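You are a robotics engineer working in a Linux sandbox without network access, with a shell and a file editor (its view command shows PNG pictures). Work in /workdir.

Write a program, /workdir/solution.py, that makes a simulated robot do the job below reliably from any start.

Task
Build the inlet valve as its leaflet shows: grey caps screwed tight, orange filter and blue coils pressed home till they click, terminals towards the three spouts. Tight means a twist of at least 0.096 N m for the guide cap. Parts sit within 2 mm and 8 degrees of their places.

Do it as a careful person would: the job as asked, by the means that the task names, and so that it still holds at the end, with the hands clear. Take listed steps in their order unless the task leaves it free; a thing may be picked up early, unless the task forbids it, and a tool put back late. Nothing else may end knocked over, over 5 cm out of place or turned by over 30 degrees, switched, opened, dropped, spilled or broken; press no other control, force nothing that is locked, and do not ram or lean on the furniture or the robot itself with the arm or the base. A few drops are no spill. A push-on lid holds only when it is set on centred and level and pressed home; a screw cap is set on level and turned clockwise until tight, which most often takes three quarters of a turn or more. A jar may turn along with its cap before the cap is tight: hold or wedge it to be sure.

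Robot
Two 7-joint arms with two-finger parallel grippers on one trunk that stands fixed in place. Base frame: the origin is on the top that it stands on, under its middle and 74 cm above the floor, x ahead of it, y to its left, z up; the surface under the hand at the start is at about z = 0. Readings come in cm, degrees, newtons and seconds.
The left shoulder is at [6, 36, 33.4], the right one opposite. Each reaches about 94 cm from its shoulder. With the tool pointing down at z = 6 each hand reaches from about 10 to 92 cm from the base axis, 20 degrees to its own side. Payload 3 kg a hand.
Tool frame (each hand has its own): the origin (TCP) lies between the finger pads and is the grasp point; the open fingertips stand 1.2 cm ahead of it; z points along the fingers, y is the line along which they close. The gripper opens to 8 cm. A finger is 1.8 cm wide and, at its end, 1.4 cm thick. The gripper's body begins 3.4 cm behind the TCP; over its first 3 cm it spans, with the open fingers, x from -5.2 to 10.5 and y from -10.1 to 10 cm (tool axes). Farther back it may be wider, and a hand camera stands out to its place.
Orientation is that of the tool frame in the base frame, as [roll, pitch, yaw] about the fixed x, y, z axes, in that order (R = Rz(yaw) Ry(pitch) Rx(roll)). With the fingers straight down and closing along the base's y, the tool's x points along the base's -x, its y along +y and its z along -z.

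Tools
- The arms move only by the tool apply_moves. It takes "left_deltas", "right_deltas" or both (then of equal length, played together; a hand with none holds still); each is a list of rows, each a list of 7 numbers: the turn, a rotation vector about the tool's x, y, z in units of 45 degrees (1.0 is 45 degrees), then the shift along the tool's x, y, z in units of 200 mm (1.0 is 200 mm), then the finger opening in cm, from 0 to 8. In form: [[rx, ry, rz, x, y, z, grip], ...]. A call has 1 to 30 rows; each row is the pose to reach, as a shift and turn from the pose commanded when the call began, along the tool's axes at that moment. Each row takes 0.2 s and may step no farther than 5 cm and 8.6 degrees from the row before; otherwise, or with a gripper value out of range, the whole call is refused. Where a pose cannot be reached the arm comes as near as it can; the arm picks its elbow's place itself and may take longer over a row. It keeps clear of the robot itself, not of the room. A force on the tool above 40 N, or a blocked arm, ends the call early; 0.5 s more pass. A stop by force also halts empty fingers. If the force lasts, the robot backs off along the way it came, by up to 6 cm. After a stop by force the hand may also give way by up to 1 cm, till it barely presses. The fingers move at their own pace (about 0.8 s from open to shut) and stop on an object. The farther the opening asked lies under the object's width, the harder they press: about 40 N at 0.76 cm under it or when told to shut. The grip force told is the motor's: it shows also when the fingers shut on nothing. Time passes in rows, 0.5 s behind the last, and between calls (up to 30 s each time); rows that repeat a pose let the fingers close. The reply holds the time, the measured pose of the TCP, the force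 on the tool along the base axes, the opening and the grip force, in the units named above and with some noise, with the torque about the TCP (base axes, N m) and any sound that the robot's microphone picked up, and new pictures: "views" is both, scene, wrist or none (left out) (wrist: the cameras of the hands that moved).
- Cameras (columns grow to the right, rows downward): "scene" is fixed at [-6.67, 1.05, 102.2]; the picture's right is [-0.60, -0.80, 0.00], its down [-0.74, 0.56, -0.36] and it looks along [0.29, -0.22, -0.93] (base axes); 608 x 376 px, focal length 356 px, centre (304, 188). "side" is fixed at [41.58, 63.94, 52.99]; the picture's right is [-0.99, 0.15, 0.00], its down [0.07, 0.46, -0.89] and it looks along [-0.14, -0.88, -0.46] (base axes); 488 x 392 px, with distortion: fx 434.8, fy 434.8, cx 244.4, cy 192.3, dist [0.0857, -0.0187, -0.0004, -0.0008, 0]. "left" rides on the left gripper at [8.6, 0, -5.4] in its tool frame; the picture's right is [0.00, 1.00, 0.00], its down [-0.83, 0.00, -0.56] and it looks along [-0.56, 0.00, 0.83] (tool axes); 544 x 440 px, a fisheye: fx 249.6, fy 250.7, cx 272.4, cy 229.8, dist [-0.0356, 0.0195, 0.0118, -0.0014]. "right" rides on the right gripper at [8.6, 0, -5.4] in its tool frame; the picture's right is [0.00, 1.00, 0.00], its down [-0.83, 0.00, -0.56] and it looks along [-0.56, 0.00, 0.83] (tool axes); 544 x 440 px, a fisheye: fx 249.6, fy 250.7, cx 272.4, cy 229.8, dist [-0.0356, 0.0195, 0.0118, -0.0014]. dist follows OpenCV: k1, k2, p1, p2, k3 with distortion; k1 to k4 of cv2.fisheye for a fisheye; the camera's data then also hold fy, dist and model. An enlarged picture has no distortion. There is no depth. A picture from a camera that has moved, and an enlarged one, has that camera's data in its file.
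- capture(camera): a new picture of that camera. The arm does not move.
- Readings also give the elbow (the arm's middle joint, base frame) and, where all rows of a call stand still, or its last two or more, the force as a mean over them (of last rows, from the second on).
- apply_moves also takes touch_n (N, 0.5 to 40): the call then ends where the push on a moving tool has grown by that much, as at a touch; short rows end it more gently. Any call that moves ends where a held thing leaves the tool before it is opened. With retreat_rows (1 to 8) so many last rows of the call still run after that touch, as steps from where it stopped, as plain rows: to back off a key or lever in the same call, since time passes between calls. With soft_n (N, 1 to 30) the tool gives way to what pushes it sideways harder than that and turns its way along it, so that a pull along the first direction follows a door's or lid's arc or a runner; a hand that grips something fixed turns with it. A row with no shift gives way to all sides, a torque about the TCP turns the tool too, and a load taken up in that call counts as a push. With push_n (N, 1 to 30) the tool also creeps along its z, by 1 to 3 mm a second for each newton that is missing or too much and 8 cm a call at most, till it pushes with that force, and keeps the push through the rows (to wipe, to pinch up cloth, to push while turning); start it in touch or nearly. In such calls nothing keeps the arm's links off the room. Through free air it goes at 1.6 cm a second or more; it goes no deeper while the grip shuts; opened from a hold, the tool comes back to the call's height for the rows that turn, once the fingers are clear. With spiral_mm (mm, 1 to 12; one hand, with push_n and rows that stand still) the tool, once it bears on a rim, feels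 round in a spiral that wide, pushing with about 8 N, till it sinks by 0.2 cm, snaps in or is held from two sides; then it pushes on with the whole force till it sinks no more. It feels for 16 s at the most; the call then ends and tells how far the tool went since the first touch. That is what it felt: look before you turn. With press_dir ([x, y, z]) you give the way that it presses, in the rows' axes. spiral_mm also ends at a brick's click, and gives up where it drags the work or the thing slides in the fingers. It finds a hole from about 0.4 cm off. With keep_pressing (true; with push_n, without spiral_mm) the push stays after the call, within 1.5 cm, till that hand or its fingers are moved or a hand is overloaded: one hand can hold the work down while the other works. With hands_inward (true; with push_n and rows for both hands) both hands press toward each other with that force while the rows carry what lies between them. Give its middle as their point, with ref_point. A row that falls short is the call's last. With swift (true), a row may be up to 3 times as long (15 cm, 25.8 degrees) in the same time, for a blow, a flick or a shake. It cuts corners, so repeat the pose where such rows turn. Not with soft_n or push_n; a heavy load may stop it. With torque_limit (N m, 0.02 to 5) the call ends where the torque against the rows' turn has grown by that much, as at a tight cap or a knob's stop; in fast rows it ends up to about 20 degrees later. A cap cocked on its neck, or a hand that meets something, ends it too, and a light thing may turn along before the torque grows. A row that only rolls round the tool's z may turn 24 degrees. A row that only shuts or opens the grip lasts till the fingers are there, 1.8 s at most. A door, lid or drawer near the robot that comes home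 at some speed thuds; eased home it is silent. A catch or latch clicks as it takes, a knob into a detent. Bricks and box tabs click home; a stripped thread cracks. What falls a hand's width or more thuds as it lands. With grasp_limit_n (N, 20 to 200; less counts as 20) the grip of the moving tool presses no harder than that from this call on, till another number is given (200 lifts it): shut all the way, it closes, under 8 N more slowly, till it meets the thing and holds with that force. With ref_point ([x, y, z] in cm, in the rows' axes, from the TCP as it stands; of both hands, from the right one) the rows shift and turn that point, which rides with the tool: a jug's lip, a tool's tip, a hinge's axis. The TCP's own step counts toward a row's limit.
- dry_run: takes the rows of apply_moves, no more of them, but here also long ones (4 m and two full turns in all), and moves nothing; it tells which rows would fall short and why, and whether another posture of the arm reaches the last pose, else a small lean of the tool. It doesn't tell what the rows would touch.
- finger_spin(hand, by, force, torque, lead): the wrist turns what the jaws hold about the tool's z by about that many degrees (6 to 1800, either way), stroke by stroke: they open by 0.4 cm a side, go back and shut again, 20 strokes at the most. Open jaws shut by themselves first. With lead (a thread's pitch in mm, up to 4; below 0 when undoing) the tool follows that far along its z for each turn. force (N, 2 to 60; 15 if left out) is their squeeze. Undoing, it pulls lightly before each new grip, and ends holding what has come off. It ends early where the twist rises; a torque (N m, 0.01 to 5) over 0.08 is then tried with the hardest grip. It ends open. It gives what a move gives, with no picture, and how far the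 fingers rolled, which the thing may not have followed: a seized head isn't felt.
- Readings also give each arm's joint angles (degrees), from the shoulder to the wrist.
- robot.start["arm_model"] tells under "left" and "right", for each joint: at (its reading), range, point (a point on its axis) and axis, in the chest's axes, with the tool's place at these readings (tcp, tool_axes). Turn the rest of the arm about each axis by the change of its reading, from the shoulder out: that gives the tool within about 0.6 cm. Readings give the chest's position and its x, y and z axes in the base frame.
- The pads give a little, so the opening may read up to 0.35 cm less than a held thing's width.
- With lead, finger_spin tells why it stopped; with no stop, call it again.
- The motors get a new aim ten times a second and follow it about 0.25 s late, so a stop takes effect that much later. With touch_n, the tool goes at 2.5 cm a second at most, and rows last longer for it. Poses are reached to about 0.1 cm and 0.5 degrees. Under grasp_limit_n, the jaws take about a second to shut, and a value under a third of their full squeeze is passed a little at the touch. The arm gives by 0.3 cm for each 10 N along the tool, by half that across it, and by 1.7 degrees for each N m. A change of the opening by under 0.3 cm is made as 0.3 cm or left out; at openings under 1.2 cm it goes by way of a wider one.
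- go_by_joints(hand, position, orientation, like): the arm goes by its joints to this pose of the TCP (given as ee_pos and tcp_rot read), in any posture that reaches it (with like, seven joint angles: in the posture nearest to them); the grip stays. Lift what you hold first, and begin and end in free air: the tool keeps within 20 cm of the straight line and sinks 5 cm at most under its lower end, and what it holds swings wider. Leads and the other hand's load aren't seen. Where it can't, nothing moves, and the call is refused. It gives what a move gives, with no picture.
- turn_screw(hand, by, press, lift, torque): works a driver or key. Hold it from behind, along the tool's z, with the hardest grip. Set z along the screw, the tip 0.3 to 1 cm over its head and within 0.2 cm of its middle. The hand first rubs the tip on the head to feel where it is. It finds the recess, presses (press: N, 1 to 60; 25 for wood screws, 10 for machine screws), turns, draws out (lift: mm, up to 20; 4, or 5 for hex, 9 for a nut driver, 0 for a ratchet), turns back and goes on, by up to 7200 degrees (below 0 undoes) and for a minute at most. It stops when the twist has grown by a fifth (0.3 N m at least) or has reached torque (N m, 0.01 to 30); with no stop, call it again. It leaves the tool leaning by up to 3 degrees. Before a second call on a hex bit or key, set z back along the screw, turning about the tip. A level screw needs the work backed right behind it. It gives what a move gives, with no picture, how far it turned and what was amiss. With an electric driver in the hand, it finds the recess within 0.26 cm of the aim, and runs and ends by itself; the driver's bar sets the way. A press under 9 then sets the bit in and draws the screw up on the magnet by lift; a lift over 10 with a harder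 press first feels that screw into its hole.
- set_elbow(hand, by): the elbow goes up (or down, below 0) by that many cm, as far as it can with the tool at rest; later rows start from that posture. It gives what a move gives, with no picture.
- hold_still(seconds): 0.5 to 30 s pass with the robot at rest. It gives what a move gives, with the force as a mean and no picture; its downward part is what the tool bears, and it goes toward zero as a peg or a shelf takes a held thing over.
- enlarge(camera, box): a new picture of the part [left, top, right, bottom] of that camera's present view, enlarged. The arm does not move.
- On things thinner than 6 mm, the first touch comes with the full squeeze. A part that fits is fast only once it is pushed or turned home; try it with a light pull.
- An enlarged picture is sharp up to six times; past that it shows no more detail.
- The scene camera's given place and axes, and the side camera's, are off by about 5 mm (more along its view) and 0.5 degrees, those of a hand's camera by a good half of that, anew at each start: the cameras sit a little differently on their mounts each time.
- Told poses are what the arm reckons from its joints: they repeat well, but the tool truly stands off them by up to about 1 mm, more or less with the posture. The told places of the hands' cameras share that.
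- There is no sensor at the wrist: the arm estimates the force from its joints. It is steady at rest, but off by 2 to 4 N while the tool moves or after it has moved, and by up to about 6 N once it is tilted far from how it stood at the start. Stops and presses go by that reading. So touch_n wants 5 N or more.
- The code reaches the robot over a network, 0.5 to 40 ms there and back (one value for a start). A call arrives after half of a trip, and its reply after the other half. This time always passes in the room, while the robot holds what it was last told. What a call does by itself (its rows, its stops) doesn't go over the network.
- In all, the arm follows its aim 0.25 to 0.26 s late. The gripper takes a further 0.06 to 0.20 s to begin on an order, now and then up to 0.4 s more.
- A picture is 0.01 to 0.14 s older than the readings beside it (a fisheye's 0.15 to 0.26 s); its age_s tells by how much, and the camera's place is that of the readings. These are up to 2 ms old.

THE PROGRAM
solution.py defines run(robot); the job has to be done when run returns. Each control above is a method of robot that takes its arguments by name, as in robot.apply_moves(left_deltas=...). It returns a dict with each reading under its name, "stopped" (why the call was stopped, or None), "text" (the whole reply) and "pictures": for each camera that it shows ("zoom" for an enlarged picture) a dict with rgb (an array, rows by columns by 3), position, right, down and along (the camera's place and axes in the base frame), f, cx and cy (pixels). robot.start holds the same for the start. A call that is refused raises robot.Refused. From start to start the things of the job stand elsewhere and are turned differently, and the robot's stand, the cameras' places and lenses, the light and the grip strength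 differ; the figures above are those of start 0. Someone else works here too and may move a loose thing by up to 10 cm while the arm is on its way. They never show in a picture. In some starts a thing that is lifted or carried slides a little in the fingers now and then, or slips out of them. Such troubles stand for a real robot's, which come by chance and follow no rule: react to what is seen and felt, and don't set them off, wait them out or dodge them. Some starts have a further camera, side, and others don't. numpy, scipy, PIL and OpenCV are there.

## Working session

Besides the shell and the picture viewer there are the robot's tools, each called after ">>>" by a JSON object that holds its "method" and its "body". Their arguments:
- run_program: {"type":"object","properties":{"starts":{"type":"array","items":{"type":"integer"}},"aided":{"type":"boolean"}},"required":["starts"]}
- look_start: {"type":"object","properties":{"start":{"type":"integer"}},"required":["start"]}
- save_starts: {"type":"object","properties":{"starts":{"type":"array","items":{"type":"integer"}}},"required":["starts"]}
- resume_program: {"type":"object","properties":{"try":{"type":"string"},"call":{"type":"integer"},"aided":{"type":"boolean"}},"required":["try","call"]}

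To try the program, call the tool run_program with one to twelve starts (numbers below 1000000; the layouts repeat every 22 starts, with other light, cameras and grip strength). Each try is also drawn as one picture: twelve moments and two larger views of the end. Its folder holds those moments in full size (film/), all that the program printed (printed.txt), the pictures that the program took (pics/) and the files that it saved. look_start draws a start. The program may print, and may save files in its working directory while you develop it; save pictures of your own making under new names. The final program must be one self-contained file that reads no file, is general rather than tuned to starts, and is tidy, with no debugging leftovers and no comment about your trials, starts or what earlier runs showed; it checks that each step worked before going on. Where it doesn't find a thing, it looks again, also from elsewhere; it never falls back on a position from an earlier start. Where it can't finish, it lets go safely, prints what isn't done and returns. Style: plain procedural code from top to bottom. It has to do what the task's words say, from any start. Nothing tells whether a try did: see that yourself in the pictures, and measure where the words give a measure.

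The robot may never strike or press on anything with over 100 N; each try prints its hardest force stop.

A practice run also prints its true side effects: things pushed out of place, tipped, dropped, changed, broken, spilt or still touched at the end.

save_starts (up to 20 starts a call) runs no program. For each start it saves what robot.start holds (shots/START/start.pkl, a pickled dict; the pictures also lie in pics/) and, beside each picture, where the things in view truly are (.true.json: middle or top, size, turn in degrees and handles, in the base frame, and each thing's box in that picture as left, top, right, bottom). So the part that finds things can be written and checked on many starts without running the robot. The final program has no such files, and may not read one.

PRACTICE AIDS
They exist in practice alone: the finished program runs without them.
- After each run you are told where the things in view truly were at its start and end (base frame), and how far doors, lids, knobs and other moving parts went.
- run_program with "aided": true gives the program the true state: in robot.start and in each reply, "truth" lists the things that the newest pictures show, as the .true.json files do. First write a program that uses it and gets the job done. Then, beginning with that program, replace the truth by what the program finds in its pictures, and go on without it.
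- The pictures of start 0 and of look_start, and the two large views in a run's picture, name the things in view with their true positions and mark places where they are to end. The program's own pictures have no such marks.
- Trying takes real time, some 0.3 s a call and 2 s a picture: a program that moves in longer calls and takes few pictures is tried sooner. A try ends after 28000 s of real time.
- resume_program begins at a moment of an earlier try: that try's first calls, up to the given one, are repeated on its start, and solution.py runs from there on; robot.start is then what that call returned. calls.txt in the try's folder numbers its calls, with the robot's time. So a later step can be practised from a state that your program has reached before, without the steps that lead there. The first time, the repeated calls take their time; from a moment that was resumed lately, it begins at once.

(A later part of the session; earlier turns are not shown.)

```bash
cd /workdir; cat src/f_plan.py
```

```text
# ---------------------------------------------------------------- where the parts belong

# For each kind, in the leaflet's order: the height of its foot when it is home, how far above that it begins
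# to enter and how far above it it comes to rest, the push in N that snaps it in, and how it may be turned.
ANY_YAW = range(0, 360, 15)
FITS = {"filter": dict(foot=3.1, entry=1.4, rest=0.7, push=20, yaws=(90, 270)),
        "diaphragm": dict(foot=3.15, entry=0.45, rest=0, push=0, yaws=ANY_YAW),
        "plunger": dict(foot=3.6, entry=0.85, rest=0, push=0, yaws=ANY_YAW),
        "cap": dict(foot=2.9, entry=2.7, rest=0.3, push=0, yaws=ANY_YAW),
        "coil": dict(foot=4.7, entry=2.85, rest=0.5, push=30, yaws=(180,))}
PLACES = [("filter", INLET, 0.0)] + [(kind, 0.0, y) for kind in list(FITS)[1:] for y in sorted(SEATS, key=abs)]


def home_of(place, yaw=None):
    kind, x, y = place
    yaw = FITS[kind]["yaws"][0] if yaw is None else yaw
    return all_of("valve")[0]["pose"] @ pose((x, y, FITS[kind]["foot"])) @ turn(Z, yaw)


def part_at(place):
    return next((thing for thing in things if thing.get("place") == place), None)


def loose(kind):
    return [thing for thing in all_of(kind) if "place" not in thing]


def next_place():
    return next((place for place in PLACES if not part_at(place)), None)


def when_due(kind, planner, *arguments):
    """Makes a plan with the valve as it will stand when the turn of a kind of part has come."""
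    count, due = len(things), list(FITS)[:list(FITS).index(kind) + 1]
    if kind != next_place()[0]:
        things.extend([dict(kind=place[0], pose=home_of(place)) for place in PLACES if place[0] in due and not part_at(place)])
    plan = planner(*arguments)
    del things[count:]
    return plan


# ---------------------------------------------------------------- choosing how to take a part and where to put it

# A hold: its place on the part, the line along which the fingers close (None for any), the width between
# them, how far it lies ahead of the TCP, how far it extends to the sides, how far askew the fingers may
# come, and a handicap. With a handicap under 1 the part can be fitted. The cap's last hold pinches the
# edge of its skirt as it lies; the coil's last one is on the ends of its terminals.
HOLDS = {"filter": [((0, 0, 2.45), Y, 0.4, 0.5, 0.5, 45, 0), ((0, 0, 2.45), X, 1.5, 0.5, 0, 0, 0.9),
                    ((0, 0, 1.4), None, 2.4, 0.5, 0, 0, 1)],
         "diaphragm": [((0, 0, 1.0), None, 1.2, 0.9, 0, 0, 0), ((0, 0, 0.15), None, 2.4, 0.6, 0, 0, 2)],
         "plunger": [((0, 0, 2.1), None, 0.7, 0.5, 0.5, 45, 0)],
         "cap": [((0, 0, 3.25), None, 1.15, 0.5, 0.8, 45, 0), ((0, 0, 0.6), None, 3.58, 0.6, 0.3, 0, 2),
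                 ((-1.5, 0, 0.6), Z, 1.2, 0.9, 0.5, 30, 2)],
         "coil": [((0, 0, 1.9), Y, 3.24, 0.6, 0.8, 45, 0), ((0.25, 0, 2.2), X, 3.3, 0.97, 0.8, 15, 3),
                  ((0.7, 0, 1.8), X, 4.2, 0.5, 0.6, 45, 5)]}
STEADY_TILT = {"filter": 22, "diaphragm": 54, "plunger": 8, "cap": 47, "coil": 25}  # from which it rights itself
LYING_TILT = {"filter": 79, "diaphragm": 121, "plunger": 90, "cap": 110.5, "coil": 90}
LYING_COST = 10  # of a part that has to be taken once more to stand it up
PICK_LEANS = (0, 10, -10, 20, -20, 30, -30, -40, -50)
STRETCHED = list(product((0, 10, 15, 20, 25, 30, 35, -20, -30, -40, -45, -50, -55),
                         ((0, 0), (1, 0), (-1, 0), (0, 10), (0, -10), (0, 20), (0, -20))))
EDGES = [(1, 0.65), (1, 0.3), (1, 0), (0.5, 0), (0, 0)]
FALLEN = list(product((*PICK_LEANS, 35), ((0, 0), (0, 0.65), (0, -0.65)), [(0, 0)], (False, True)))
FLAT = ("filter", "coil")
PUT_LEANS = range(-65, 40, 5)
STROKE = 90  # by how much the wrist turns a cap at a time
RELEASE = 0.6  # by how much the fingers open to let go
fitting_costs = {}  # for each place and hold, what it costs the building hand to get there


def lowest_point(frame, opening):
    return (hand_model(round(opening, 1))[1] @ frame[2, :3]).min() + frame[2, 3]


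def turn_onto(first, second):
    """The least turn that takes one direction to another."""
    return turn(unit(np.cross(first, second)), angle_between(first, second))


def line_of(part, hold, yaw):
    """The line across a hold along which fingers close that have their camera about towards yaw."""
    across, axes, wanted = HOLDS[part["kind"]][hold][1], part["pose"][:3, :3], pointing_down(yaw)[:3, 1]
    if across is None and abs(axes[2, 2]) > 0.9:
        return wanted
    line = unit(np.cross(axes[:, 2], Z)) if across is None else axes @ across
    return line if dot(line, wanted) > 0 else -line


def grasp_of(part, hold, yaw, skew=0, lean=0, edge=(0, 0), side=(0, 0), shallow=False):
    """How the fingers would close on one of a part's holds, clear of the bench; None if they can't.

    Fingers that come askew or rolled turn the part into line as they close. With an edge they take the hold
    near its end and with the edge of the pads. With a side they open wide and draw it in, or come rolled.
    A shallow grasp is with their very tips.
    """
    spot, _, width, depth, extent, _, handicap = HOLDS[part["kind"]][hold]
    line = line_of(part, hold, yaw)
    ahead = unit(np.cross(Z, line))
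    centre = pose(carry(part["pose"], spot) + edge[0] * extent * ahead * (part["kind"] in FLAT or tilt_of(part) > 45))
    goal = centre @ pointing_down(heading(ahead) + skew, lean) @ turn(X, side[1]) @ pose((edge[1], 0, -depth))
    span = width + angle_between(line, goal[:3, 1]) / 22
    aside = side[0] * (6.9 - span) / 2
    back = np.clip(np.inf if shallow else (0.2 - lowest_point(goal, span + 1)) / -goal[2, 2], 0, 1.1 - depth)
    if lowest_point(goal @ pose(-back * Z), span + 1) < 0.1 or abs(line[2]) > 0.75:
        return None
    gripped = centre @ turn_onto(line, goal[:3, 1]) @ inv(centre) @ part["pose"]
    return dict(part=part, kind=part["kind"], hold=hold, manner=(yaw, skew, lean, edge, side, shallow), width=width,
                goal=goal @ pose((0, aside, -back)), inside=inv(goal @ pose(-back * Z)) @ gripped,
                askew=span, span=span + 2 * abs(aside), fits=handicap < 1 and lean == skew == 0 and tilt_of(part) <= 15,
                cost=handicap + abs(lean) / 20 + span - width + abs(skew) / 12 + norm(edge) * 2 + abs(aside)
                + abs(side[1]) / 8 + 2 * shallow)


def is_clear(grasp):
    return grasp is not None and hand_gap(grasp["goal"], grasp["span"] + 0.6, []) > 0.1


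def bearings(part, step, more_skew=0):
    """The holds of a part, with the yaws and skews from which the fingers may come."""
    for hold, (_, across, _, _, _, most_skew, _) in enumerate(HOLDS[part["kind"]]):
        yaw, most = heading(np.cross(Z, line_of(part, hold, 0))), max(most_skew, more_skew)
        if across is None and abs(part["pose"][2, 2]) > 0.9:
            yield from product([hold], range(0, 360, step), [0])
        else:
            yield from product([hold], (yaw, yaw + 180), range(-most, most + 1, step))


def grasps(part):
    """The plain ways to take a part."""
    fallen = tilt_of(part) > 15 and (part["kind"] != "cap" or part.get("propped"))
    manners = FALLEN if fallen else [(lean,) for lean in PICK_LEANS]
    return filter(is_clear, (grasp_of(part, *bearing, *manner) for bearing in bearings(part, 15) for manner in manners))


def stretched_grasps(part):
    """The ways to take a part that lies in a corner."""
    for bearing, (lean, side), shallow, sign in product(bearings(part, 5, 10), STRETCHED, (False, True), (1, -1)):
        options = (grasp_of(part, *bearing, lean, (sign * a, sign * b), side, shallow) for a, b in EDGES[:len(EDGES) + min(sign, 0)])
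        yield from takewhile(is_clear, options)


@lru_cache(maxsize=None)
def skin_of(kind):
    """Points all over a part's surface, and the normals there, which fan out along its edges."""
    grid = MIDDLES[kind] + np.stack(np.meshgrid(*[np.arange(-half, half, 0.1) for half in HALVES[kind] + 0.4], indexing="ij"), -1)
    gaps = distances(SHAPES[kind], grid).min(-1)
    shell = (gaps > 0.15) & (gaps < 0.28)
    normals = unit(np.stack(np.gradient(gaps), -1)[shell])
    return grid[shell] - gaps[shell, None] * normals, normals


def pinch(kind, inside):
    """The width at which the pads meet a part that lies so between them, and the angle of the wedge that it makes."""
    points, normals = skin_of(kind)
    points = carry(inside, points)
    met = (np.abs(points[:, 0]) < 0.75) & (points[:, 2] < 1.13)
    if not met.any():
        return 0, 180
    across, normals = points[met, 1], normals[met] @ inside[:3, :3].T
    faces = [side * normals[side * across > (side * across).max() - 0.03] for side in (1, -1)]
    return np.ptp(across), angle_between(*(face[face[:, 1].argmax()] for face in faces))


def add_bite(act):
    """The cost of a grasp that may squeeze the part out, or turn it away with the finger that meets it first."""
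    width, wedge = pinch(act["kind"], act["inside"])
    wedge = max(wedge, pinch(act["kind"], inv(act["goal"]) @ act["part"]["pose"])[1])
    lopsided = act["span"] > act["askew"] and abs(carry(act["inside"], MIDDLES[act["kind"]])[0]) > 0.75
    return np.inf if abs(width - act["width"]) > 0.15 or wedge > 32 or lopsided else (wedge / 20) ** 2


def add_room(act):
    """Chooses how wide to open for a grasp, and tells the cost of a tight way in."""
    kind, goal, others = act["kind"], act["goal"], [thing for thing in things if thing is not act["part"]]
    gripped = dict(kind=kind, pose=goal @ act["inside"])
    if gap_between(*hand_model(round(act["width"] + 0.3, 1)), goal, gripped) < 0.05 or (act["span"] > act["width"] + 0.2 and any(
            gap_between(SHAPES[kind], HULLS[kind], gripped["pose"], thing) < 0 for thing in others)):
        return np.inf
    least = np.inf
    for slack in (0.8, 0.5, 0.3):
        opening = min(8.0, act["span"] + 2 * slack)
        gap = min(hand_gap(goal, opening, others), gap_between(*hand_model(round(opening, 1)), goal, act["part"]) + 0.05)
        cost = 8 * max(0, 0.6 - min(gap, slack)) if gap > 0.1 else np.inf
        if cost < least:
            least, act["opening"] = cost, opening
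        if gap > slack - 0.3 or gap < -0.6:
            break
    return least


def plan_fitting(hand, grip, place, obstacles):
    """The act that takes a part, held so, to its place."""
    def add_gap(act):
        gap = hand_gap(act["goal"], grip["width"] + RELEASE, obstacles)
        return 2 * max(0, 0.5 - gap) if gap > 0.05 else np.inf

    homes = [home_of(place, yaw) for yaw in FITS[place[0]]["yaws"]]
    return cheapest([dict(cost=0, hand=hand, home=home, goal=home @ inv(grip["inside"]), target=home[:3, 3],
                          after=[home @ turn(Z, -STROKE) @ inv(grip["inside"])] * (place[0] == "cap"))
                     for home in homes], add_gap, add_sighting)


def plan_direct(parts, place):
    """The best grasp of one of these parts with which the building hand can fit it at once."""
    def add_fitting(act):
        key = place, act["hold"], len(FITS[act["kind"]]["yaws"]) == 1 and act["inside"][0, 0] > 0
        if key not in fitting_costs:
            fitting = plan_fitting(act["hand"], act, place, all_of("valve"))
            fitting_costs[key] = fitting["cost"] / 2 if fitting else np.inf
        return fitting_costs[key]

    return cheapest([dict(grasp, hand=usable[0]) for part in parts for grasp in grasps(part) if grasp["fits"]],
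                    add_fitting, add_room, add_descent)


def put_downs(grip):
    """The best ways to stand a part up that is held so, or else to lay it down: cost and tool pose."""
    kind, choices = grip["kind"], []
    for lean in PUT_LEANS:
        frame = resting(kind, pose(axes=(pointing_down(0, lean) @ grip["inside"])[:3, :3]), (0, 0))
        tilt, goal = angle_between(frame[:3, 2], Z), frame @ inv(grip["inside"])
        if lowest_point(goal, grip["width"]) > 0.15:
            lying = LYING_COST + abs(tilt - LYING_TILT[kind]) / 10
            choices.append((abs(lean) / 40 + (tilt / 10 if tilt <= STEADY_TILT[kind] else lying), goal))
    return sorted(choices, key=lambda choice: choice[0])[:4]


def plan_fetch(parts, standing=False, ways_to_take=grasps):
    """The best grasp, by either hand, with which to set one of these parts out anew, standing if that is asked."""
    def add_put_down(act):
        cost = min((cost for cost, _ in put_downs(act)), default=np.inf)
        return cost if cost < LYING_COST else np.inf if standing else cost + LYING_COST * act["part"].get("moves", 0)

    return cheapest([dict(grasp, hand=hand, fits=False, cost=grasp["cost"] + (hand != usable[0]))
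                     for part in parts for grasp in ways_to_take(part) for hand in usable],
                    add_bite, add_put_down, add_room, add_descent)


def free_spots():
    """Places on the bare bench, each with its cost, the roomiest near the valve first."""
    grid = map_grid(2)
    room = np.minimum(ndimage.distance_transform_edt(bench["bare"])[::2, ::2] + 4, free_space(grid + 4 * Z))
    for solids, frame in [(SHAPES["stand"], np.eye(4))] + [(SHAPES[thing["kind"]], thing["pose"]) for thing in things]:
        room = np.minimum(room, distances(solids, carry(inv(frame), grid + 0.5 * Z)).min(-1))
    cost = np.maximum(0, 10 - room) ** 2 / 10 + norm(grid - middle(all_of("valve")[0]), axis=-1) / 15
    cost[(room < 3.5) | ~ndimage.binary_erosion(bench["bare"], iterations=2)[::2, ::2]] = np.inf
    while np.isfinite(cost.min()):
        best = np.unravel_index(cost.argmin(), cost.shape)
        yield cost[best], tuple(grid[best])
        cost[norm(grid - grid[best], axis=-1) < 3] = np.inf


@lru_cache(maxsize=None)
def ease_at(hand, spot):
    """What it costs a hand to come straight down to a spot of the bench."""
    act = cheapest([dict(cost=0, hand=hand, goal=pose(spot + 2 * Z) @ pointing_down(yaw)) for yaw in range(0, 360, 90)],
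                   add_descent)
    return act["cost"] if act else np.inf


def settled(kind, frame):
    """The part as it will rest when it is let go in this pose and tips about its lowest point."""
    axis, hull = frame[:3, 2], carry(frame, HULLS[kind])
    pivot = pose(hull[hull[:, 2] < hull[:, 2].min() + 0.05].mean(0))
    attitude = turn_onto(axis, Z) @ pose(axes=frame[:3, :3])
    if angle_between(axis, Z) > STEADY_TILT[kind]:
        attitude = turn(Z, heading(axis)) @ turn(Y, LYING_TILT[kind])
    tipped = pivot @ turn_onto(axis, attitude[:3, 2]) @ inv(pivot) @ frame
    return dict(kind=kind, pose=resting(kind, attitude, carry(tipped, MIDDLES[kind])))


def plan_put_down():
    """The act that sets the held part down where it can be taken well for its next step."""
    hand, kind, known = held["hand"], held["kind"], {}
    place = next(place for place in PLACES if place[0] == kind and not part_at(place))

    def add_ease(act):
        return min(ease_at(usable[0], act["spot"]), 20) / 2 + min(ease_at(hand, act["spot"]), 12) / 2

    def add_gap(act):
        gap = hand_gap(act["goal"], min(8, held["width"] + 2), things)
        return 2 * max(0, 1.5 - gap) if gap > 0.1 else np.inf

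    def add_prospect(act):
        part = settled(kind, act["goal"] @ held["inside"])
        upright = tilt_of(part) < 1
        key = act["spot"], upright, not (upright and FITS[kind]["yaws"] is ANY_YAW) and act["yaw"]
        if key not in known:
            known[key] = when_due(kind, plan_direct, [part], place) if upright else when_due(kind, plan_fetch, [part], True)
        return known[key]["cost"] / 3 if known[key] else np.inf

    leans = put_downs(held)
    acts = [dict(cost=cost + more, hand=hand, goal=pose(spot) @ turn(Z, yaw) @ goal, spot=spot, yaw=yaw)
            for cost, spot in islice(free_spots(), 80) for more, goal in leans for yaw in range(0, 360, 30)]
    return cheapest(acts, add_ease, add_gap, add_descent, add_prospect) or cheapest(acts, add_gap, add_descent)


def choose_builder():
    """Puts first the hand that gets at all of the valve most easily."""
    def hardest(hand):
        acts = [cheapest([dict(cost=0, hand=hand, target=home_of(place)[:3, 3],
                               goal=pose(home_of(place)[:3, 3] + 2.5 * Z) @ pointing_down(yaw))
                          for yaw in range(0, 360, 90)], add_sighting) for place in PLACES[:4]]
        return max(act["cost"] if act else np.inf for act in acts)

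    costs = {hand: hardest(hand) for hand in usable}
    if not np.isfinite(list(costs.values())).any():
        raise Trouble("neither hand can work at the valve")
    usable.sort(key=costs.get)
```

```bash
cd /workdir; cat src/b_motion.py
```

```text
# ---------------------------------------------------------------- clearance

MAP_CORNER = np.array([-15.0, -100.0, 0.0])
MAP_CELLS = (106, 150, 45)  # of 1 cm each
TALLEST = 28  # what is taken to stand wherever the bench top has not been seen
HOVER = 14.0  # the height of the TCP between two steps
HOVERS = (HOVER, 12.0)  # the lower one is for where the wrist can't bend enough
SWING_MARGINS = np.array([1, 5.2, 0, 2.1, 0, 0, 2.1, 0])  # by how much a swing needs wider gaps than a glide


def free_space(points):
    """How far points are from the walls and from the foreign things on the bench."""
    cells = np.moveaxis(points - MAP_CORNER, -1, 0)
    mapped = ndimage.map_coordinates(bench["distance"], cells, order=1, mode="nearest")
    return np.minimum(mapped, np.minimum(points[..., 1] - bench["side wall"], bench["far wall"] - points[..., 0]))


def balls_at(hand, joints):
    """The centres of an arm's balls for each posture; the left arm is the right one's mirror image."""
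    axes, origins = link_frames("right", joints)
    return (origins[:, BALL_LINK] + np.einsum("nkij,kj->nki", axes[:, BALL_LINK], BALLS[:, 1:4])) * (1, MIRROR[hand], 1)


def arm_gaps(hand, joints, other_joints):
    """For each posture: the arm's gaps to itself, to the other arm, to the camera pole, to the stand, to the
    room and to the postures that were refused, then the hand's gaps to the stand and to the room."""
    centres, radii = balls_at(hand, joints), BALLS[:, 4]
    first, second = BALL_PAIRS
    own = norm(centres[:, first] - centres[:, second], axis=-1) - radii[first] - radii[second] - 1
    partner = cdist(centres.reshape(-1, 3), balls_at(other(hand), other_joints)[0]) - radii - 0.8
    pole = CAMERA_POLE[1] - CAMERA_POLE[0]
    along = np.clip(dot(centres - CAMERA_POLE[0], pole) / dot(pole, pole), 0, 1)
    pole = norm(centres - CAMERA_POLE[0] - along[..., None] * pole, axis=-1) - 5.5
    drums = [drum(RADII[thing["kind"]], 0, top_of(thing), PLAIN, 0, *middle(thing)[:2]) for thing in things]
    room, stand = np.minimum(free_space(centres) - 1.0 * ~OF_HAND, centres[..., 2]), np.full(pole.shape, 30.0)
    low = (centres[..., 2] < 24) & (BALL_LINK >= 2)
    near = distances(np.vstack([SHAPES["stand"]] + drums), centres[low])
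    stand[low] = (near[:, :len(STAND_MARGINS)] - STAND_MARGINS).min(-1) + 0.9
    room[low] = np.minimum(room[low], near[:, len(STAND_MARGINS):].min(-1, initial=np.inf))
    unlike = np.abs((np.atleast_2d(joints)[:, None] - np.reshape(refused[hand], (-1, 7))) / (4, 4, 4, 4, 4, 4, 20))
    arm = (BALL_LINK >= 2) & ~OF_HAND
    gaps = [own, partner.min(-1).reshape(pole.shape) - radii, pole - radii, (stand - radii)[:, arm], (room - radii)[:, arm],
            unlike.max(-1) - 2, (stand - radii)[:, OF_HAND], (room - radii)[:, OF_HAND]]
    return np.column_stack([gap.min(1, initial=30) for gap in gaps])


def top_of(thing):
    return (HULLS[thing["kind"]] @ thing["pose"][2, :3]).max() + thing["pose"][2, 3]


@lru_cache(maxsize=None)
def hand_model(opening):
    """The gripper's solids, its body with a margin, and points on their edges."""
    solids = hand_solids(opening)
    solids[6:, 2:4] += 0.25
    solids[6:, 6:8] += (-0.25, 0.25)
    return solids, np.vstack([edges_of(solids[:6], 0.6)[:, :3], corners_of(solids), edges_of(solids[6:], 1.2)[:, :3]])


def gap_between(solids, points, frame, thing):
    """How near a body, given by solids and points in its own frame, comes to a thing; 2 cm at the most."""
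    kind = thing["kind"]
    change = inv(thing["pose"]) @ frame
    local = carry(change, points)
    near = local[(np.abs(local - MIDDLES[kind]) < HALVES[kind] + 2).all(1)]
    back = carry(inv(change), HULLS[kind])
    back = back[((back > points.min(0) - 2) & (back < points.max(0) + 2)).all(1)]
    return min(distances(SHAPES[kind], near).min(initial=2), distances(solids, back).min(initial=2))


def stand_gap(points):
    return (distances(SHAPES["stand"], points) - STAND_MARGINS).min()


def hand_gap(frame, opening, obstacles):
    """How near the gripper comes to the room and to these things on its way down to a pose."""
    solids, points = hand_model(round(opening, 1))
    placed = carry(frame, points)
    if placed[:, 2].min() < 0.1:
        return -1.0
    gap = min(free_space(placed).min() - 0.3, 2 * stand_gap(placed))
    for thing in obstacles:
        if gap > 0 and norm(middle(thing) - frame[:3, 3]) < RADII[thing["kind"]] + 15:
            gap = min([gap] + [gap_between(solids, points, raised(frame, up), thing) for up in (0, 1)])
    return gap


# ---------------------------------------------------------------- planning the arm's way

def steps_between(start, goal, shift, degrees):
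    """Poses along the straight way, each within a shift and a turn of the one before."""
    move, spin = goal[:3, 3] - start[:3, 3], spin_of(inv(start) @ goal)
    count = int(max(1, np.ceil(norm(move) / shift), np.ceil(norm(spin) / degrees)))
    return [pose(move * k / count) @ start @ turn(spin, k / count) for k in range(1, count + 1)]


def glided(hand, joints, start, goal):
    """Where postures end after a glide from one pose to another, and which of them get there."""
    good = np.ones(len(joints), bool)
    for frame in steps_between(start, goal, 8, 25):
        joints, short = follow(hand, joints, frame)
        good &= (short < 0.05) & (leeway(joints) > 1.5)
    return joints, good


def reach(hand, way):
    """The cost and the posture in which to begin a pass along straight lines through these poses.

    The hand's own room at poses down among the things is left to a closer check.
    """
    joints = postures(hand, way[0])
    joints = joints[leeway(joints) > 3]
    passed = [joints[::1 + len(joints) // 30]]
    for start, goal in zip(way, way[1:]):
        joints, good = glided(hand, passed[-1], start, goal)
        passed = [joints[good] for joints in passed + [joints]]
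    if not len(passed[0]):
        return np.inf, None
    passed = np.array(passed)
    gaps = np.array([arm_gaps(hand, joints, PARKED) for joints in passed])
    gaps[[False] + [frame[2, 3] < 8.5 for frame in way[1:]], :, -2:] = 30
    swing_gaps = gaps[0] - SWING_MARGINS
    agility = np.linalg.svd(jacobians(hand, *link_frames(hand, passed.reshape(-1, 7))), compute_uv=False)[:, -1]
    cost = (np.abs(passed[0] - joints_of(hand)).max(1) / 120 + 4 * (swing_gaps.min(1) < 0.6)
            + np.maximum(0, 5 - np.minimum(gaps.min(0), swing_gaps)[:, :-2].min(1)) ** 2 / 5
            + np.maximum(0, 15 - leeway(passed).min(0)) ** 2 / 60
            + np.maximum(0, 7 - agility.reshape(len(passed), -1).min(0)) ** 2 / 5)
    cost[gaps.min((0, 2)) < 0.6] = np.inf
    return cost.min(), passed[0, cost.argmin()]


def change_cost(hand):
    """The cost of having to park the other arm first."""
    return 1.5 if np.abs(joints_of(other(hand)) - PARKED).max() > 8 else 0.0


def repeat_cost(act):
    """The cost of an act for being like those that did not work."""
    return 4 * sum((np.abs(act["goal"] - goal) < (0.3, 0.3, 0.3, 1.5)).all() for goal in unfinished) if "goal" in act else 0


def cheapest(acts, *checks):
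    """The act that costs about the least. Each check adds its cost, and is made only where it may matter."""
    queue = sorted((act["cost"] + change_cost(act["hand"]) + repeat_cost(act), 0, number * 0.618 % 1, number)
                   for number, act in enumerate(acts))
    best, worth_trying = None, np.inf
    while queue and queue[0][0] < worth_trying:
        cost, passed, order, number = heapq.heappop(queue)
        more = checks[passed](acts[number])
        acts[number]["cost"] += more
        worth_trying -= 0.05 if passed else 0
        if passed + 1 < len(checks):
            heapq.heappush(queue, (cost + more - 0.5, passed + 1, order, number))
        elif cost + more < np.inf and (best is None or cost + more < best[0]):
            best = cost + more, acts[number]
            worth_trying = min(worth_trying, cost + more - 0.5)


def add_way(act, ways):
    """Gives an act the best of these ways, each with its cost, and the posture to begin it in."""
    least, ends = np.inf, postures(act["hand"], ways[0][1][-1])
    if len(ends) and (arm_gaps(act["hand"], ends, PARKED)[:, :-2].min(1) > 0.3).any():
        for cost, way in sorted(ways, key=lambda choice: choice[0]):
            more, posture = reach(act["hand"], way) if cost + 2 < least else (np.inf, None)
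            if cost + more < least:
                least = cost + more
                act.update(way=way, posture=posture)
    return least


def add_descent(act):
    """Plans the way down to a goal on the bench; near a shoulder the hand may have to glide in from outside."""
    goal = act["goal"]
    outward = min(((goal[:3, 3] - shoulder) * (1, 1, 0) for shoulder in SHOULDER.values()), key=norm)
    ways = [((HOVER - height) / 3, [raised(goal, height - goal[2, 3]), goal]) for height in (*HOVERS, 9)]
    if norm(outward) < 30:
        ways += [(cost + 1.5, [pose(9 * unit(outward)) @ way[0], *way]) for cost, way in ways]
        ways += [(4, [pose(far * unit(outward) + 2 * Z) @ raised(goal, 5), raised(goal, 5), goal]) for far in (3, 6)]
        ways += [(4, [raised(goal, 4.5), goal])]
    if norm(outward) < 24:
        opening = act.get("opening", 4)
        if "part" in act and goal[2, 2] > -0.9 and all(hand_gap(goal @ pose(-far * Z), opening, things) > 0.1 for far in (1.5, 3, 5)):
            ways += [(4, [goal @ pose(-far * Z), goal]) for far in (7, 10)]
        points = hand_model(round(opening, 1))[1]
        ways = [(cost, way) for cost, way in ways if all(
            stand_gap(carry(frame, points)) > 0.05 for leg in zip(way, way[1:]) for frame in steps_between(*leg, 2, 30))]
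    return add_way(act, ways) if ways else np.inf


def add_sighting(act):
    """Plans the way down to a goal on the valve, by a pose from which the camera sees the target steeply."""
    goal, ways = act["goal"], []
    for height in HOVERS:
        over = raised(goal, height - goal[2, 3])
        sight = act["target"] - carry(over, CAMERA)
        for slant in np.radians([6, 18, 31]):
            ray = goal[:3, :3] @ (-np.sin(slant), 0, np.cos(slant))
            way = [pose(sight - ray * sight[2] / ray[2]) @ over, over, goal] + act.get("after", [])
            ways.append((2 * slant + (HOVER - height) / 4, way))
    return add_way(act, ways)


def joint_line(start, goal):
    return np.linspace(start, goal, int(np.abs(goal - start).max() / 3) + 2)


def route(hand, goal, margin):
    """Postures through which the arm can swing from where it is to the goal posture, or None."""
    ends, resting_arm = np.array([joints_of(hand), goal]), joints_of(other(hand))
    end_gaps = arm_gaps(hand, ends, resting_arm)

    def clear(joints):
        away = np.abs(joints[:, None] - ends).max(-1)
        wanted = np.minimum(margin + SWING_MARGINS, (end_gaps - 0.3 + 0.05 * away[..., None]).min(1))
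        return (arm_gaps(hand, joints, resting_arm) >= wanted).all(1) & ((leeway(joints) > 3) | (away.min(1) < 9))

    if clear(joint_line(*ends)).all():
        return [goal]
    stops = [PARKED[None], (PARKED + ends) / 2]
    for joints in ends[:, None]:
        for _ in range(5):
            joints = follow(hand, joints, raised(tool_at(hand, joints), 7))[0]
            stops.append(joints)
    stops = np.vstack(stops)
    chance = np.random.default_rng()
    for scatter in (20, 45):
        share = chance.random((200, 1))
        mixed = share * chance.choice(stops, 200) + (1 - share) * chance.choice(stops, 200)
        stops = np.vstack([stops, np.clip(mixed + chance.normal(0, scatter, mixed.shape), *(LIMITS + (8, -8)).T)])
    stops = np.vstack([ends, stops[clear(stops)]])
    cost = np.abs(stops[:, None] - stops).max(-1) + norm(stops[:, None] - stops, axis=-1) / 2 + 30
    checked = set()
    for _ in range(1500):
        towards = dijkstra(cost, indices=1, return_predecessors=True)[1]
        if towards[0] < 0:
            break
        path = [0]
        while path[-1] != 1:
            path.append(towards[path[-1]])
        for leg in zip(path, path[1:]):
            if leg not in checked and not clear(joint_line(*stops[list(leg)])).all():
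                cost[leg] = cost[leg[::-1]] = 0
                break
            checked.add(leg)
        else:
            return [*stops[path[1:-1]], goal]
    return None


def short_legs(hand, start, goal):
    """Splits a swing into legs on which the tool neither strays far from the straight line nor sinks.

    High up the robot may end a leg in a posture of its own choice, so that the legs are kept very short there.
    """
    places = link_frames(hand, joint_line(start, goal))[1][:, 6]
    stray = norm(places - np.linspace(places[0], places[-1], len(places)), axis=1).max()
    sure = places[-1, 2] < 42 or np.abs(goal - start)[:6].max() < 11 or goal is PARKED
    if sure and stray < 15 and places[:, 2].min() > min(places[0, 2], places[-1, 2]) - 3:
        return [goal]
    half = (start + goal) / 2
    return short_legs(hand, start, half) + short_legs(hand, half, goal)


# ---------------------------------------------------------------- moving

def command(name, **arguments):
    try:
        reply = getattr(robot, name)(**arguments)
    except robot.Refused as refusal:
        raise Trouble(f"{name} was refused: {refusal}")
    now.update(reply, settled=name in ("hold_still", "capture", "enlarge"))
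    heard.extend(line for line in reply["text"].splitlines() if line.startswith("heard"))
    return reply


def rows_for(hand, frames):
    changes = [inv(tool(hand)) @ frame for frame in frames]
    return {hand + "_deltas": [[*map(float, spin_of(change) / 45), *map(float, change[:3, 3] / 20), float(asked[hand])]
                               for change in changes]}


def glide(hand, goal, pace=3.0, **options):
    """Takes the tool straight to a pose, pace cm a row."""
    pace = max(pace, norm(goal[:3, 3] - tool(hand)[:3, 3]) / 29)
    reply = command("apply_moves", **rows_for(hand, steps_between(tool(hand), goal, pace, 8)), **options)
    if not reply["stopped"] and norm(goal[:3, 3] - tool(hand)[:3, 3]) > 0.8:
        refused[hand].extend([joints_of(hand), follow(hand, joints_of(hand)[None], goal)[0][0]])
        raise Trouble(f"the {hand} hand does not get to where it should")
    return reply


def move(hand, goal, **options):
    """A glide that is to meet nothing."""
    if glide(hand, goal, **options)["stopped"]:
        raise Trouble(f"the {hand} hand was {now['stopped']}")


def lower(hand, goal):
    """A glide down among the things, which ends at a light touch."""
    move(hand, goal, pace=1.0, touch_n=8)


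def stand(hand, rows, **options):
    """Rows that keep the pose, for the fingers or for a push."""
    return command("apply_moves", **rows_for(hand, [tool(hand)] * rows), **options)


def set_opening(hand, opening, **options):
    asked[hand] = opening
    return stand(hand, 1, **options)


def rise(hand, height):
    if tool(hand)[2, 3] < height - 0.5:
        move(hand, raised(tool(hand), height - tool(hand)[2, 3]))


def go_by_joints(hand, joints):
    frame = tool_at(hand, joints)
    angles = Rotation.from_matrix(frame[:3, :3]).as_euler("xyz", degrees=True)
    return command("go_by_joints", hand=hand, position=frame[:3, 3].tolist(), orientation=angles.tolist(),
                   like=joints.tolist())


def swing_leg(hand, start, stop):
    """Goes from one posture to the next, by halves or by a glide if need be; tells whether it kept to the plan."""
    try:
        stopped = go_by_joints(hand, stop)["stopped"]
    except Trouble:
        if np.abs(stop - start).max() > 15:
            return swing_leg(hand, start, (start + stop) / 2) and swing_leg(hand, (start + stop) / 2, stop)
        refused[hand].append(stop)
        stopped = glide(hand, tool_at(hand, stop))["stopped"]
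    if stopped:
        refused[hand].append(joints_of(hand))
        go_by_joints(hand, start)
        raise Trouble(f"the {hand} arm was {stopped}")
    return norm(balls_at(hand, stop) - balls_at(hand, joints_of(hand)), axis=-1).max() < 8


def swing(hand, goal):
    """Takes the arm to a posture by its joints."""
    for _ in range(4):
        if np.abs(joints_of(hand) - goal).max() < 1:
            return
        stops = route(hand, goal, 2.5) or route(hand, goal, 1.2) or route(hand, goal, 0.5)
        if stops is None:
            break
        stops = [end for leg in zip([joints_of(hand)] + stops, stops) for end in short_legs(hand, *leg)]
        if all(swing_leg(hand, *leg) for leg in zip([joints_of(hand)] + stops, stops)):
            return
    if goal is not PARKED:
        refused[hand].append(goal)
    raise Trouble(f"the {hand} arm finds no way to the posture planned")


def travel(hand, goal):
    """Parks the other arm and takes this one to a posture."""
    if change_cost(hand):
        swing(other(hand), PARKED)
    swing(hand, goal)
```

```bash
cd /workdir; cat src/c_camera.py src/e_survey.py src/f_seek.py
```

```text
# ---------------------------------------------------------------- cameras

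def view_of(picture, hand):
    """A hand camera's picture with the pose at which the camera is told to be."""
    told = pose(picture["position"], np.column_stack([picture[axis] for axis in ("right", "down", "along")]))
    return dict(picture, hand=hand, told=told, tool=tool(hand), opening=now[hand + "_opening"])


def camera_of(view):
    return view["told"] @ mount[view["hand"]]


def pixels(view, points, camera=None):
    """Where points of the base frame show in a picture."""
    camera = camera_of(view) if camera is None else camera
    local = (points - camera[:3, 3]) @ camera[:3, :3]
    if view.get("model") == "fisheye":
        angle = np.minimum(np.arctan2(np.hypot(local[..., :1], local[..., 1:2]), local[..., 2:]), 1.5)
        flat = unit(local[..., :2]) * angle * np.polyval([*view["dist"][::-1], 1], angle ** 2)
    else:
        flat = local[..., :2] / np.maximum(local[..., 2:], 0.1)
    return flat * (view["f"], view.get("fy", view["f"])) + (view["cx"], view["cy"])


def sample(image, places):
    """The image's values at a grid of pixel places, zero outside of it."""
    if not places.size:
        return np.zeros(places.shape[:2] + image.shape[2:])
    return cv2.remap(image, places.astype(np.float32), None, cv2.INTER_LINEAR)


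def let_settle():
    """Waits till a picture shows the arm at rest."""
    if not now["settled"]:
        command("hold_still", seconds=0.5)


def wide_view(hand):
    let_settle()
    view = view_of(command("capture", camera=hand)["pictures"][hand], hand)
    if hand not in bench_tint:
        learn_bench_tint(view)
    return view


def close_view(hand, point, radius):
    """An enlarged picture of what lies within a radius of a point."""
    let_settle()
    lens = lenses[hand]
    camera = tool(hand) @ inv(lens["tool"]) @ lens["told"] @ mount[hand]
    half = lens["f"] * np.arctan(radius / norm(point - camera[:3, 3]))
    size = np.array(lens["rgb"].shape[1::-1]) - 1.0
    centre = np.clip(pixels(lens, point, camera), half, size - half)
    return view_of(command("enlarge", camera=hand, box=[*map(float, centre - half), *map(float, centre + half)])
                   ["pictures"]["zoom"], hand)


# ---------------------------------------------------------------- taking stock of the bench

COUNTS = {"valve": 1, "rack": 1, "coil": 3, "filter": 1, "cap": 3, "diaphragm": 3, "plunger": 3}
CLUES = {"valve": LIGHT, "rack": WOOD, "coil": BLUE, "filter": ORANGE, "cap": GREY, "diaphragm": GREY, "plunger": PLAIN}
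RACK_HOLES = ((-4.2, 0, 0.3), (0, 0, 0.3), (4.2, 0, 0.3))
GOOD_MATCH = 0.6
ON_BENCH = (0.5, 0.5, 0.01, 0.1, 0.1, 8)
POSTS = ((34, 10), (29, -14), (34, -38), (29, -62))
OTHER_POSTS = ((24, -50), (40, -26), (24, -2), (38, 22))
OUTLOOKS = ((54, -48, 0), (54, -18, 0), (54, 12, 0), (34, 30, 90))  # x, y and yaw of a tool that looks back aslant


def all_of(kind):
    return [thing for thing in things if thing["kind"] == kind]


def forget(thing):
    things[:] = [known for known in things if known is not thing]


def map_grid(step, height=0.0):
    xs, ys = (np.arange(0, count, step) for count in MAP_CELLS[:2])
    return MAP_CORNER + np.stack(np.meshgrid(xs, ys, [height], indexing="ij"), -1)[:, :, 0]


def likely_places(view, kind):
    """The places where a picture shows a blob of the thing's colour and size with some bench around it."""
    grid, size = map_grid(0.4, HALVES[kind].min()), RADII[kind] / 0.4
    places = pixels(view, grid)
    clue, top = (sample(colour_map(view, colour), places) for colour in (CLUES[kind], BENCH))
    blob = cv2.GaussianBlur(clue, (0, 0), size / 4) - cv2.GaussianBlur(clue, (0, 0), size)
    peaks = (blob == ndimage.maximum_filter(blob, int(size) + 1)) & (blob > 0.2)
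    return grid[peaks & (cv2.GaussianBlur(top, (0, 0), 1.3 * size) > 0.15)]


def likely_matches(kind, views):
    """The score, pose and picture of each match for a thing that is not known yet, the best first."""
    found = [(*search(view, kind, place, 0.5 * RADII[kind] + 0.3), view)
             for view in views for place in likely_places(view, kind)
             if not any(norm(middle(thing) - place) < HALVES[thing["kind"]].min() + 0.6 for thing in things
                        if thing["kind"] not in ("valve", "rack"))]
    return sorted(found, key=lambda match: -match[0])


def find(kind, views):
    """Adds the best matches in these pictures to the things known, as many as are missing."""
    for score, frame, view in likely_matches(kind, views) if len(all_of(kind)) < COUNTS[kind] else []:
        thing = dict(kind=kind, pose=frame)
        if score > GOOD_MATCH and len(all_of(kind)) < COUNTS[kind] and not any(
                norm(middle(thing) - middle(known)) < 1.5 for known in things):
            fit([view], thing, ON_BENCH, widths=(0.3, 0.2, 0.1))
            things.append(thing)


def clear_map():
    """Begins the map anew: whatever has not been seen is taken to be in the way."""
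    bench["heights"] = np.where(distances(SHAPES["stand"], map_grid(1)).min(-1) < 6, 0, TALLEST)
    bench["bare"], bench["side edge"] = np.zeros(MAP_CELLS[:2], bool), np.inf


def draw_map(views):
    """Carves the room above the bench by the rays that reach it, and sets the walls where the bench ends."""
    grid, fine, heights = map_grid(1), map_grid(0.2)[::5], bench["heights"]
    for view in views:
        bare = cv2.morphologyEx((colour_map(view, BENCH) > 0.7).astype(np.uint8), cv2.MORPH_OPEN, np.ones((3, 3)))
        _, labels, stats, _ = cv2.connectedComponentsWithStats(bare, connectivity=4)
        bare = bare * (stats[:, cv2.CC_STAT_AREA] > 600)[labels]
        seen = sample(cv2.erode(bare, np.ones((3, 3))), pixels(view, fine)) > 0
        bench["bare"] |= seen[:, ::5]
        bench["side edge"] = fine[0, seen.sum(0) > 15, 1].min(initial=bench["side edge"])
        passed = cv2.erode(cv2.dilate(painted_over(bare, view, things, 9), np.ones((5, 5))), np.ones((9, 9)))
        for height in range(TALLEST):
            heights[(sample(passed, pixels(view, grid + height * Z)) > 0) & (heights > height)] = height
    # Rays also pass under the sides of a slanted board, so each thing is taken to be as tall there as further in.
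    inside = heights * (grid[..., 1] > bench["side edge"] + 4)
    heights = np.maximum(heights, ndimage.maximum_filter1d(inside, 17) * (inside > 1))
    bench["distance"] = ndimage.distance_transform_edt(heights[..., None] <= np.arange(MAP_CELLS[2])) - 0.5
    arms = np.vstack([balls_at(hand, posture)[0] for hand in HANDS for posture in (joints_of(hand), PARKED)])
    taken = [carry(thing["pose"], HULLS[thing["kind"]])[:, 1].min() - 0.2 for thing in things]
    bench["side wall"] = min(bench["side edge"], arms[:, 1].min() - 5, *taken)
    bench["far wall"] = grid[bench["bare"].sum(1) > 10, 0, 0].max(initial=arms[:, 0].max() + 8)


def attempted(step, *arguments):
    """The result of a step, which is tried again after a trouble; None if it keeps failing."""
    for _ in range(3):
        try:
            return step(*arguments)
        except Trouble as trouble:
            print(trouble)
    return None


def look_from(frames):
    """Takes a hand to one of these poses, the earlier the better, and maps what it sees; None if it can't."""
    post = cheapest([dict(cost=number // 2, hand=hand, way=[frame])
                     for hand in usable or HANDS for number, frame in enumerate(frames)],
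                    lambda act: add_way(act, [(0, act["way"])]))
    if post is None:
        return None
    travel(post["hand"], post["posture"])
    bench["views"].append(wide_view(post["hand"]))
    draw_map(bench["views"][-1:])
    return post["hand"]


def scan(posts):
    """Looks straight down at the bench from over these places, and returns the enlarged pictures."""
    attitudes = [pointing_down(yaw, -CAMERA_SLANT) for yaw in (0, 180, 90, 270)]
    views = []
    for x, y in posts:
        if y > bench["side wall"] - 6:
            y = max(y, bench["side wall"] + 17)
            hand = attempted(look_from, [pose((x, y, 42) - carry(attitude, CAMERA)) @ attitude for attitude in attitudes])
            if hand:
                views += [dict(close_view(hand, aim, 16), aim=aim, posture=joints_of(hand))
                          for aim in np.array([(x - 12, y, 0.0), (x + 12, y, 0.0)])]
    return views


def calibrate(hand):
    """Finds how a camera sits on its hand by turning the wrist over the valve, or else over the rack."""
    options = [dict(cost=(HOVER - height) / 4 + 6 * (thing["kind"] == "rack"), hand=hand, thing=thing,
                    way=[pose(thing["pose"][:3, 3] + height * Z) @ pointing_down(yaw) @ pose(-back * X) for back in (0, 7, 0)])
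               for thing in all_of("valve") + all_of("rack") for height in HOVERS for yaw in range(0, 360, 30)]
    post = cheapest(options, lambda act: add_way(act, [(0, act["way"])]))
    if post is None:
        return False
    thing, views = post["thing"], []
    rolls = sorted((-165, -45, 75), key=lambda roll: -abs(roll - post["posture"][6]))
    for roll in rolls:
        travel(hand, np.append(post["posture"][:6], roll))
        if hand not in bench_tint:
            wide_view(hand)
        views.append(close_view(hand, middle(thing), 8.5))
    travel(hand, post["posture"])
    move(hand, post["way"][1])
    views.append(close_view(hand, middle(thing), 8.5))
    return fit(views, thing, (0.7, 0.7, 0.02, 0.1, 0.1, 2), widths=(0.7, 0.5, 0.3, 0.2, 0.12, 0.07, 0.04, 0.03),
               camera_leeways=(0.3,) * 6) > 0.4


def take_stock():
    """Finds the valve, the rack and the parts, maps what else is there, and calibrates the cameras."""
    bench["views"], bench["survey"] = [], []
    views = bench["survey"]
    clear_map()
    draw_map([])
    for posts in (POSTS, OTHER_POSTS):
        if not (all_of("valve") and all_of("rack")):
            views += scan(posts)
            find("valve", bench["views"])
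            find("rack", bench["views"])
    if not (all_of("valve") and all_of("rack")):
        raise Trouble("the valve or the plungers' rack is not to be seen")
    draw_map(bench["views"])
    for x, y, yaw in OUTLOOKS:
        y = max(y, bench["side wall"] + 15)
        attempted(look_from, [pose((x - back, y, 40)) @ pointing_down(yaw) for back in (0, 2, 4, 6, 8)])
    usable.extend([hand for hand in sorted(HANDS, key=change_cost) if attempted(calibrate, hand)])
    rack = all_of("rack")[0]
    fit([min(views, key=lambda view: norm(pixels(view, middle(rack)) - view["rgb"].shape[0] / 2))], rack, ON_BENCH,
        widths=(0.5, 0.3, 0.2, 0.1))
    things.extend(dict(kind="plunger", pose=rack["pose"] @ pose(hole), propped=True) for hole in RACK_HOLES)
    for kind in COUNTS:
        find(kind, views)
    bench["laid out"] = [dict(thing) for thing in things[2:] if not thing.get("propped")]
    clear_map()
    draw_map(bench["views"])


# ---------------------------------------------------------------- looking for a part that has fallen or been moved

FAINT_MATCH = 0.55
LEAST_SHARE, SURE_SHARE = 0.45, 0.58
BASELINES = [[(3, 0, 0), (-8, 0, 0)]] + [[(ahead, -4.5, 0), (ahead, 4.5, 0)] for ahead in (-2, 4, -8)]


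def empty_holes(kind):
    """The poses of a part in the free places of the valve and of the rack."""
    holes = [home_of(place) for place in PLACES if place[0] == kind]
    holes += [all_of("rack")[0]["pose"] @ pose(hole) for hole in RACK_HOLES if kind == "plunger"]
    return [hole for hole in holes if not any(norm(part["pose"][:3, 3] - hole[:3, 3]) < 1.5 for part in all_of(kind))]


def gap_to_things(kind, frame):
    return min(gap_between(SHAPES[kind], HULLS[kind], frame, thing) for thing in things)


def poses_like(view, kind, frame):
    """The poses that a match may stand for: in several attitudes, on the bench or on something nearer to the camera."""
    place, unlike = carry(frame, MIDDLES[kind]), [frame]
    for _, match in matches(view, kind, place, 0.8, RESTS[kind] + PROPPED):
        if len(unlike) < 7 and all(angle_between(match[:3, 2], known[:3, 2]) > 25 for known in unlike):
            unlike.append(match)
    sight = unit(camera_of(view)[:3, 3] - place)
    lifted = [pose(far * sight) @ match for match in unlike for far in np.arange(0.8, 10, 0.8)]
    return unlike + [match for match in lifted if gap_to_things(kind, match) < 0.3]


def look_again(survey):
    """Takes pictures of the survey once more, and returns what has changed in them."""
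    hand = survey[0]["hand"]
    set_opening(hand, 8.0)
    travel(hand, survey[0]["posture"])
    return [changes_in(close_view(hand, earlier["aim"], 16), earlier) for earlier in survey]


def suspected_poses(kind):
    """For one place after another, the likeliest first: the poses that a missing part may have there, and how
    well it matches a change on the bench."""
    last = bench.pop("last seen", middle(all_of("valve")[0]))[:2]
    holes = sorted(empty_holes(kind), key=lambda hole: norm(hole[:2, 3] - last))
    while holes and norm(holes[0][:2, 3] - last) < 3:
        yield [holes.pop(0)], 0
    pairs = sorted(zip(bench["survey"][::2], bench["survey"][1::2]), key=lambda pair: norm(pair[0]["told"][:2, 3] - last))
    visited = []
    for pair, post in [(pair, None) for pair in pairs] + [(None, post) for post in [last, *OTHER_POSTS]]:
        views = (attempted(look_again, pair) or []) if pair else scan([post])
        limit = len(visited) + 3
        for score, frame, view in likely_matches(kind, views):
            place = carry(frame, MIDDLES[kind])
            if (score > (FAINT_MATCH if pair else GOOD_MATCH + 0.1) and len(visited) < limit
                    and all(norm(place - known) > 1.2 for known in visited)):
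                visited.append(place)
                yield poses_like(view, kind, frame), score if pair else 0
        while holes and pair is pairs[-1]:
            yield [holes.pop(0)], 0


def two_views(place, radius):
    """Two pictures of a place from close by, taken some way apart."""
    options = [dict(cost=abs(height - HOVER) / 3 + (hand != usable[0]) + number, hand=hand,
                    way=[pose((*place[:2], height)) @ pointing_down(yaw) @ pose(shift) for shift in shifts])
               for hand in usable for height in (*HOVERS, 20) for yaw in range(0, 360, 45)
               for number, shifts in enumerate(BASELINES)]
    post = cheapest(options, lambda act: add_way(act, [(0, act["way"])]))
    if post is None:
        return None
    set_opening(post["hand"], 8.0)
    travel(post["hand"], post["posture"])
    first = close_view(post["hand"], place, radius)
    move(post["hand"], post["way"][1])
    return [first, close_view(post["hand"], place, radius)]


def examine(kind, frames):
    """Fits a part from each of these poses to two close pictures, and returns the best with its share of edges met."""
    parts = [dict(kind=kind, pose=frame) for frame in frames]
    views = attempted(two_views, np.mean([middle(part) for part in parts], axis=0), RADII[kind] + 2)
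    if views is None:
        return None
    for part in parts:
        part["share"] = fit(views, part, (0.4, 0.4, 0.4, 12, 12, 12), widths=(0.35, 0.25, 0.18, 0.12, 0.07, 0.04, 0.03))
        part["merit"] = part["share"] * len(seen_edges(views[0], part)[0]) ** 0.3
    part = max(parts, key=lambda part: part["merit"])
    if tilt_of(part) < 5:
        centre = pose(middle(part))
        part["pose"] = centre @ turn_onto(part["pose"][:3, 2], Z) @ inv(centre) @ part["pose"]
    if gap_to_things(kind, part["pose"]) < 0.2 or carry(part["pose"], HULLS[kind])[:, 2].min() > 0.4:
        return dict(part, propped=True)
    return dict(part, pose=resting(kind, pose(axes=part["pose"][:3, :3]), middle(part)))


def look_for(kind):
    """Looks for a missing part: in the holes that it was over, wherever the bench has changed, then from elsewhere."""
    best = dict(share=LEAST_SHARE)
    for frames, match in suspected_poses(kind):
        part = examine(kind, frames) or dict(kind=kind, pose=frames[0], share=match - 0.15)
        if part["share"] > (best["share"] if match else SURE_SHARE) and all(
                norm(middle(part) - middle(known)) > 0.6 for known in all_of(kind)):
            best = part
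        if best["share"] > SURE_SHARE:
            break
    if "pose" not in best:
        given_up.add(kind)
        raise Trouble(f"a {kind} is nowhere to be seen")
    things.append(best)
    draw_map(bench["views"])
```

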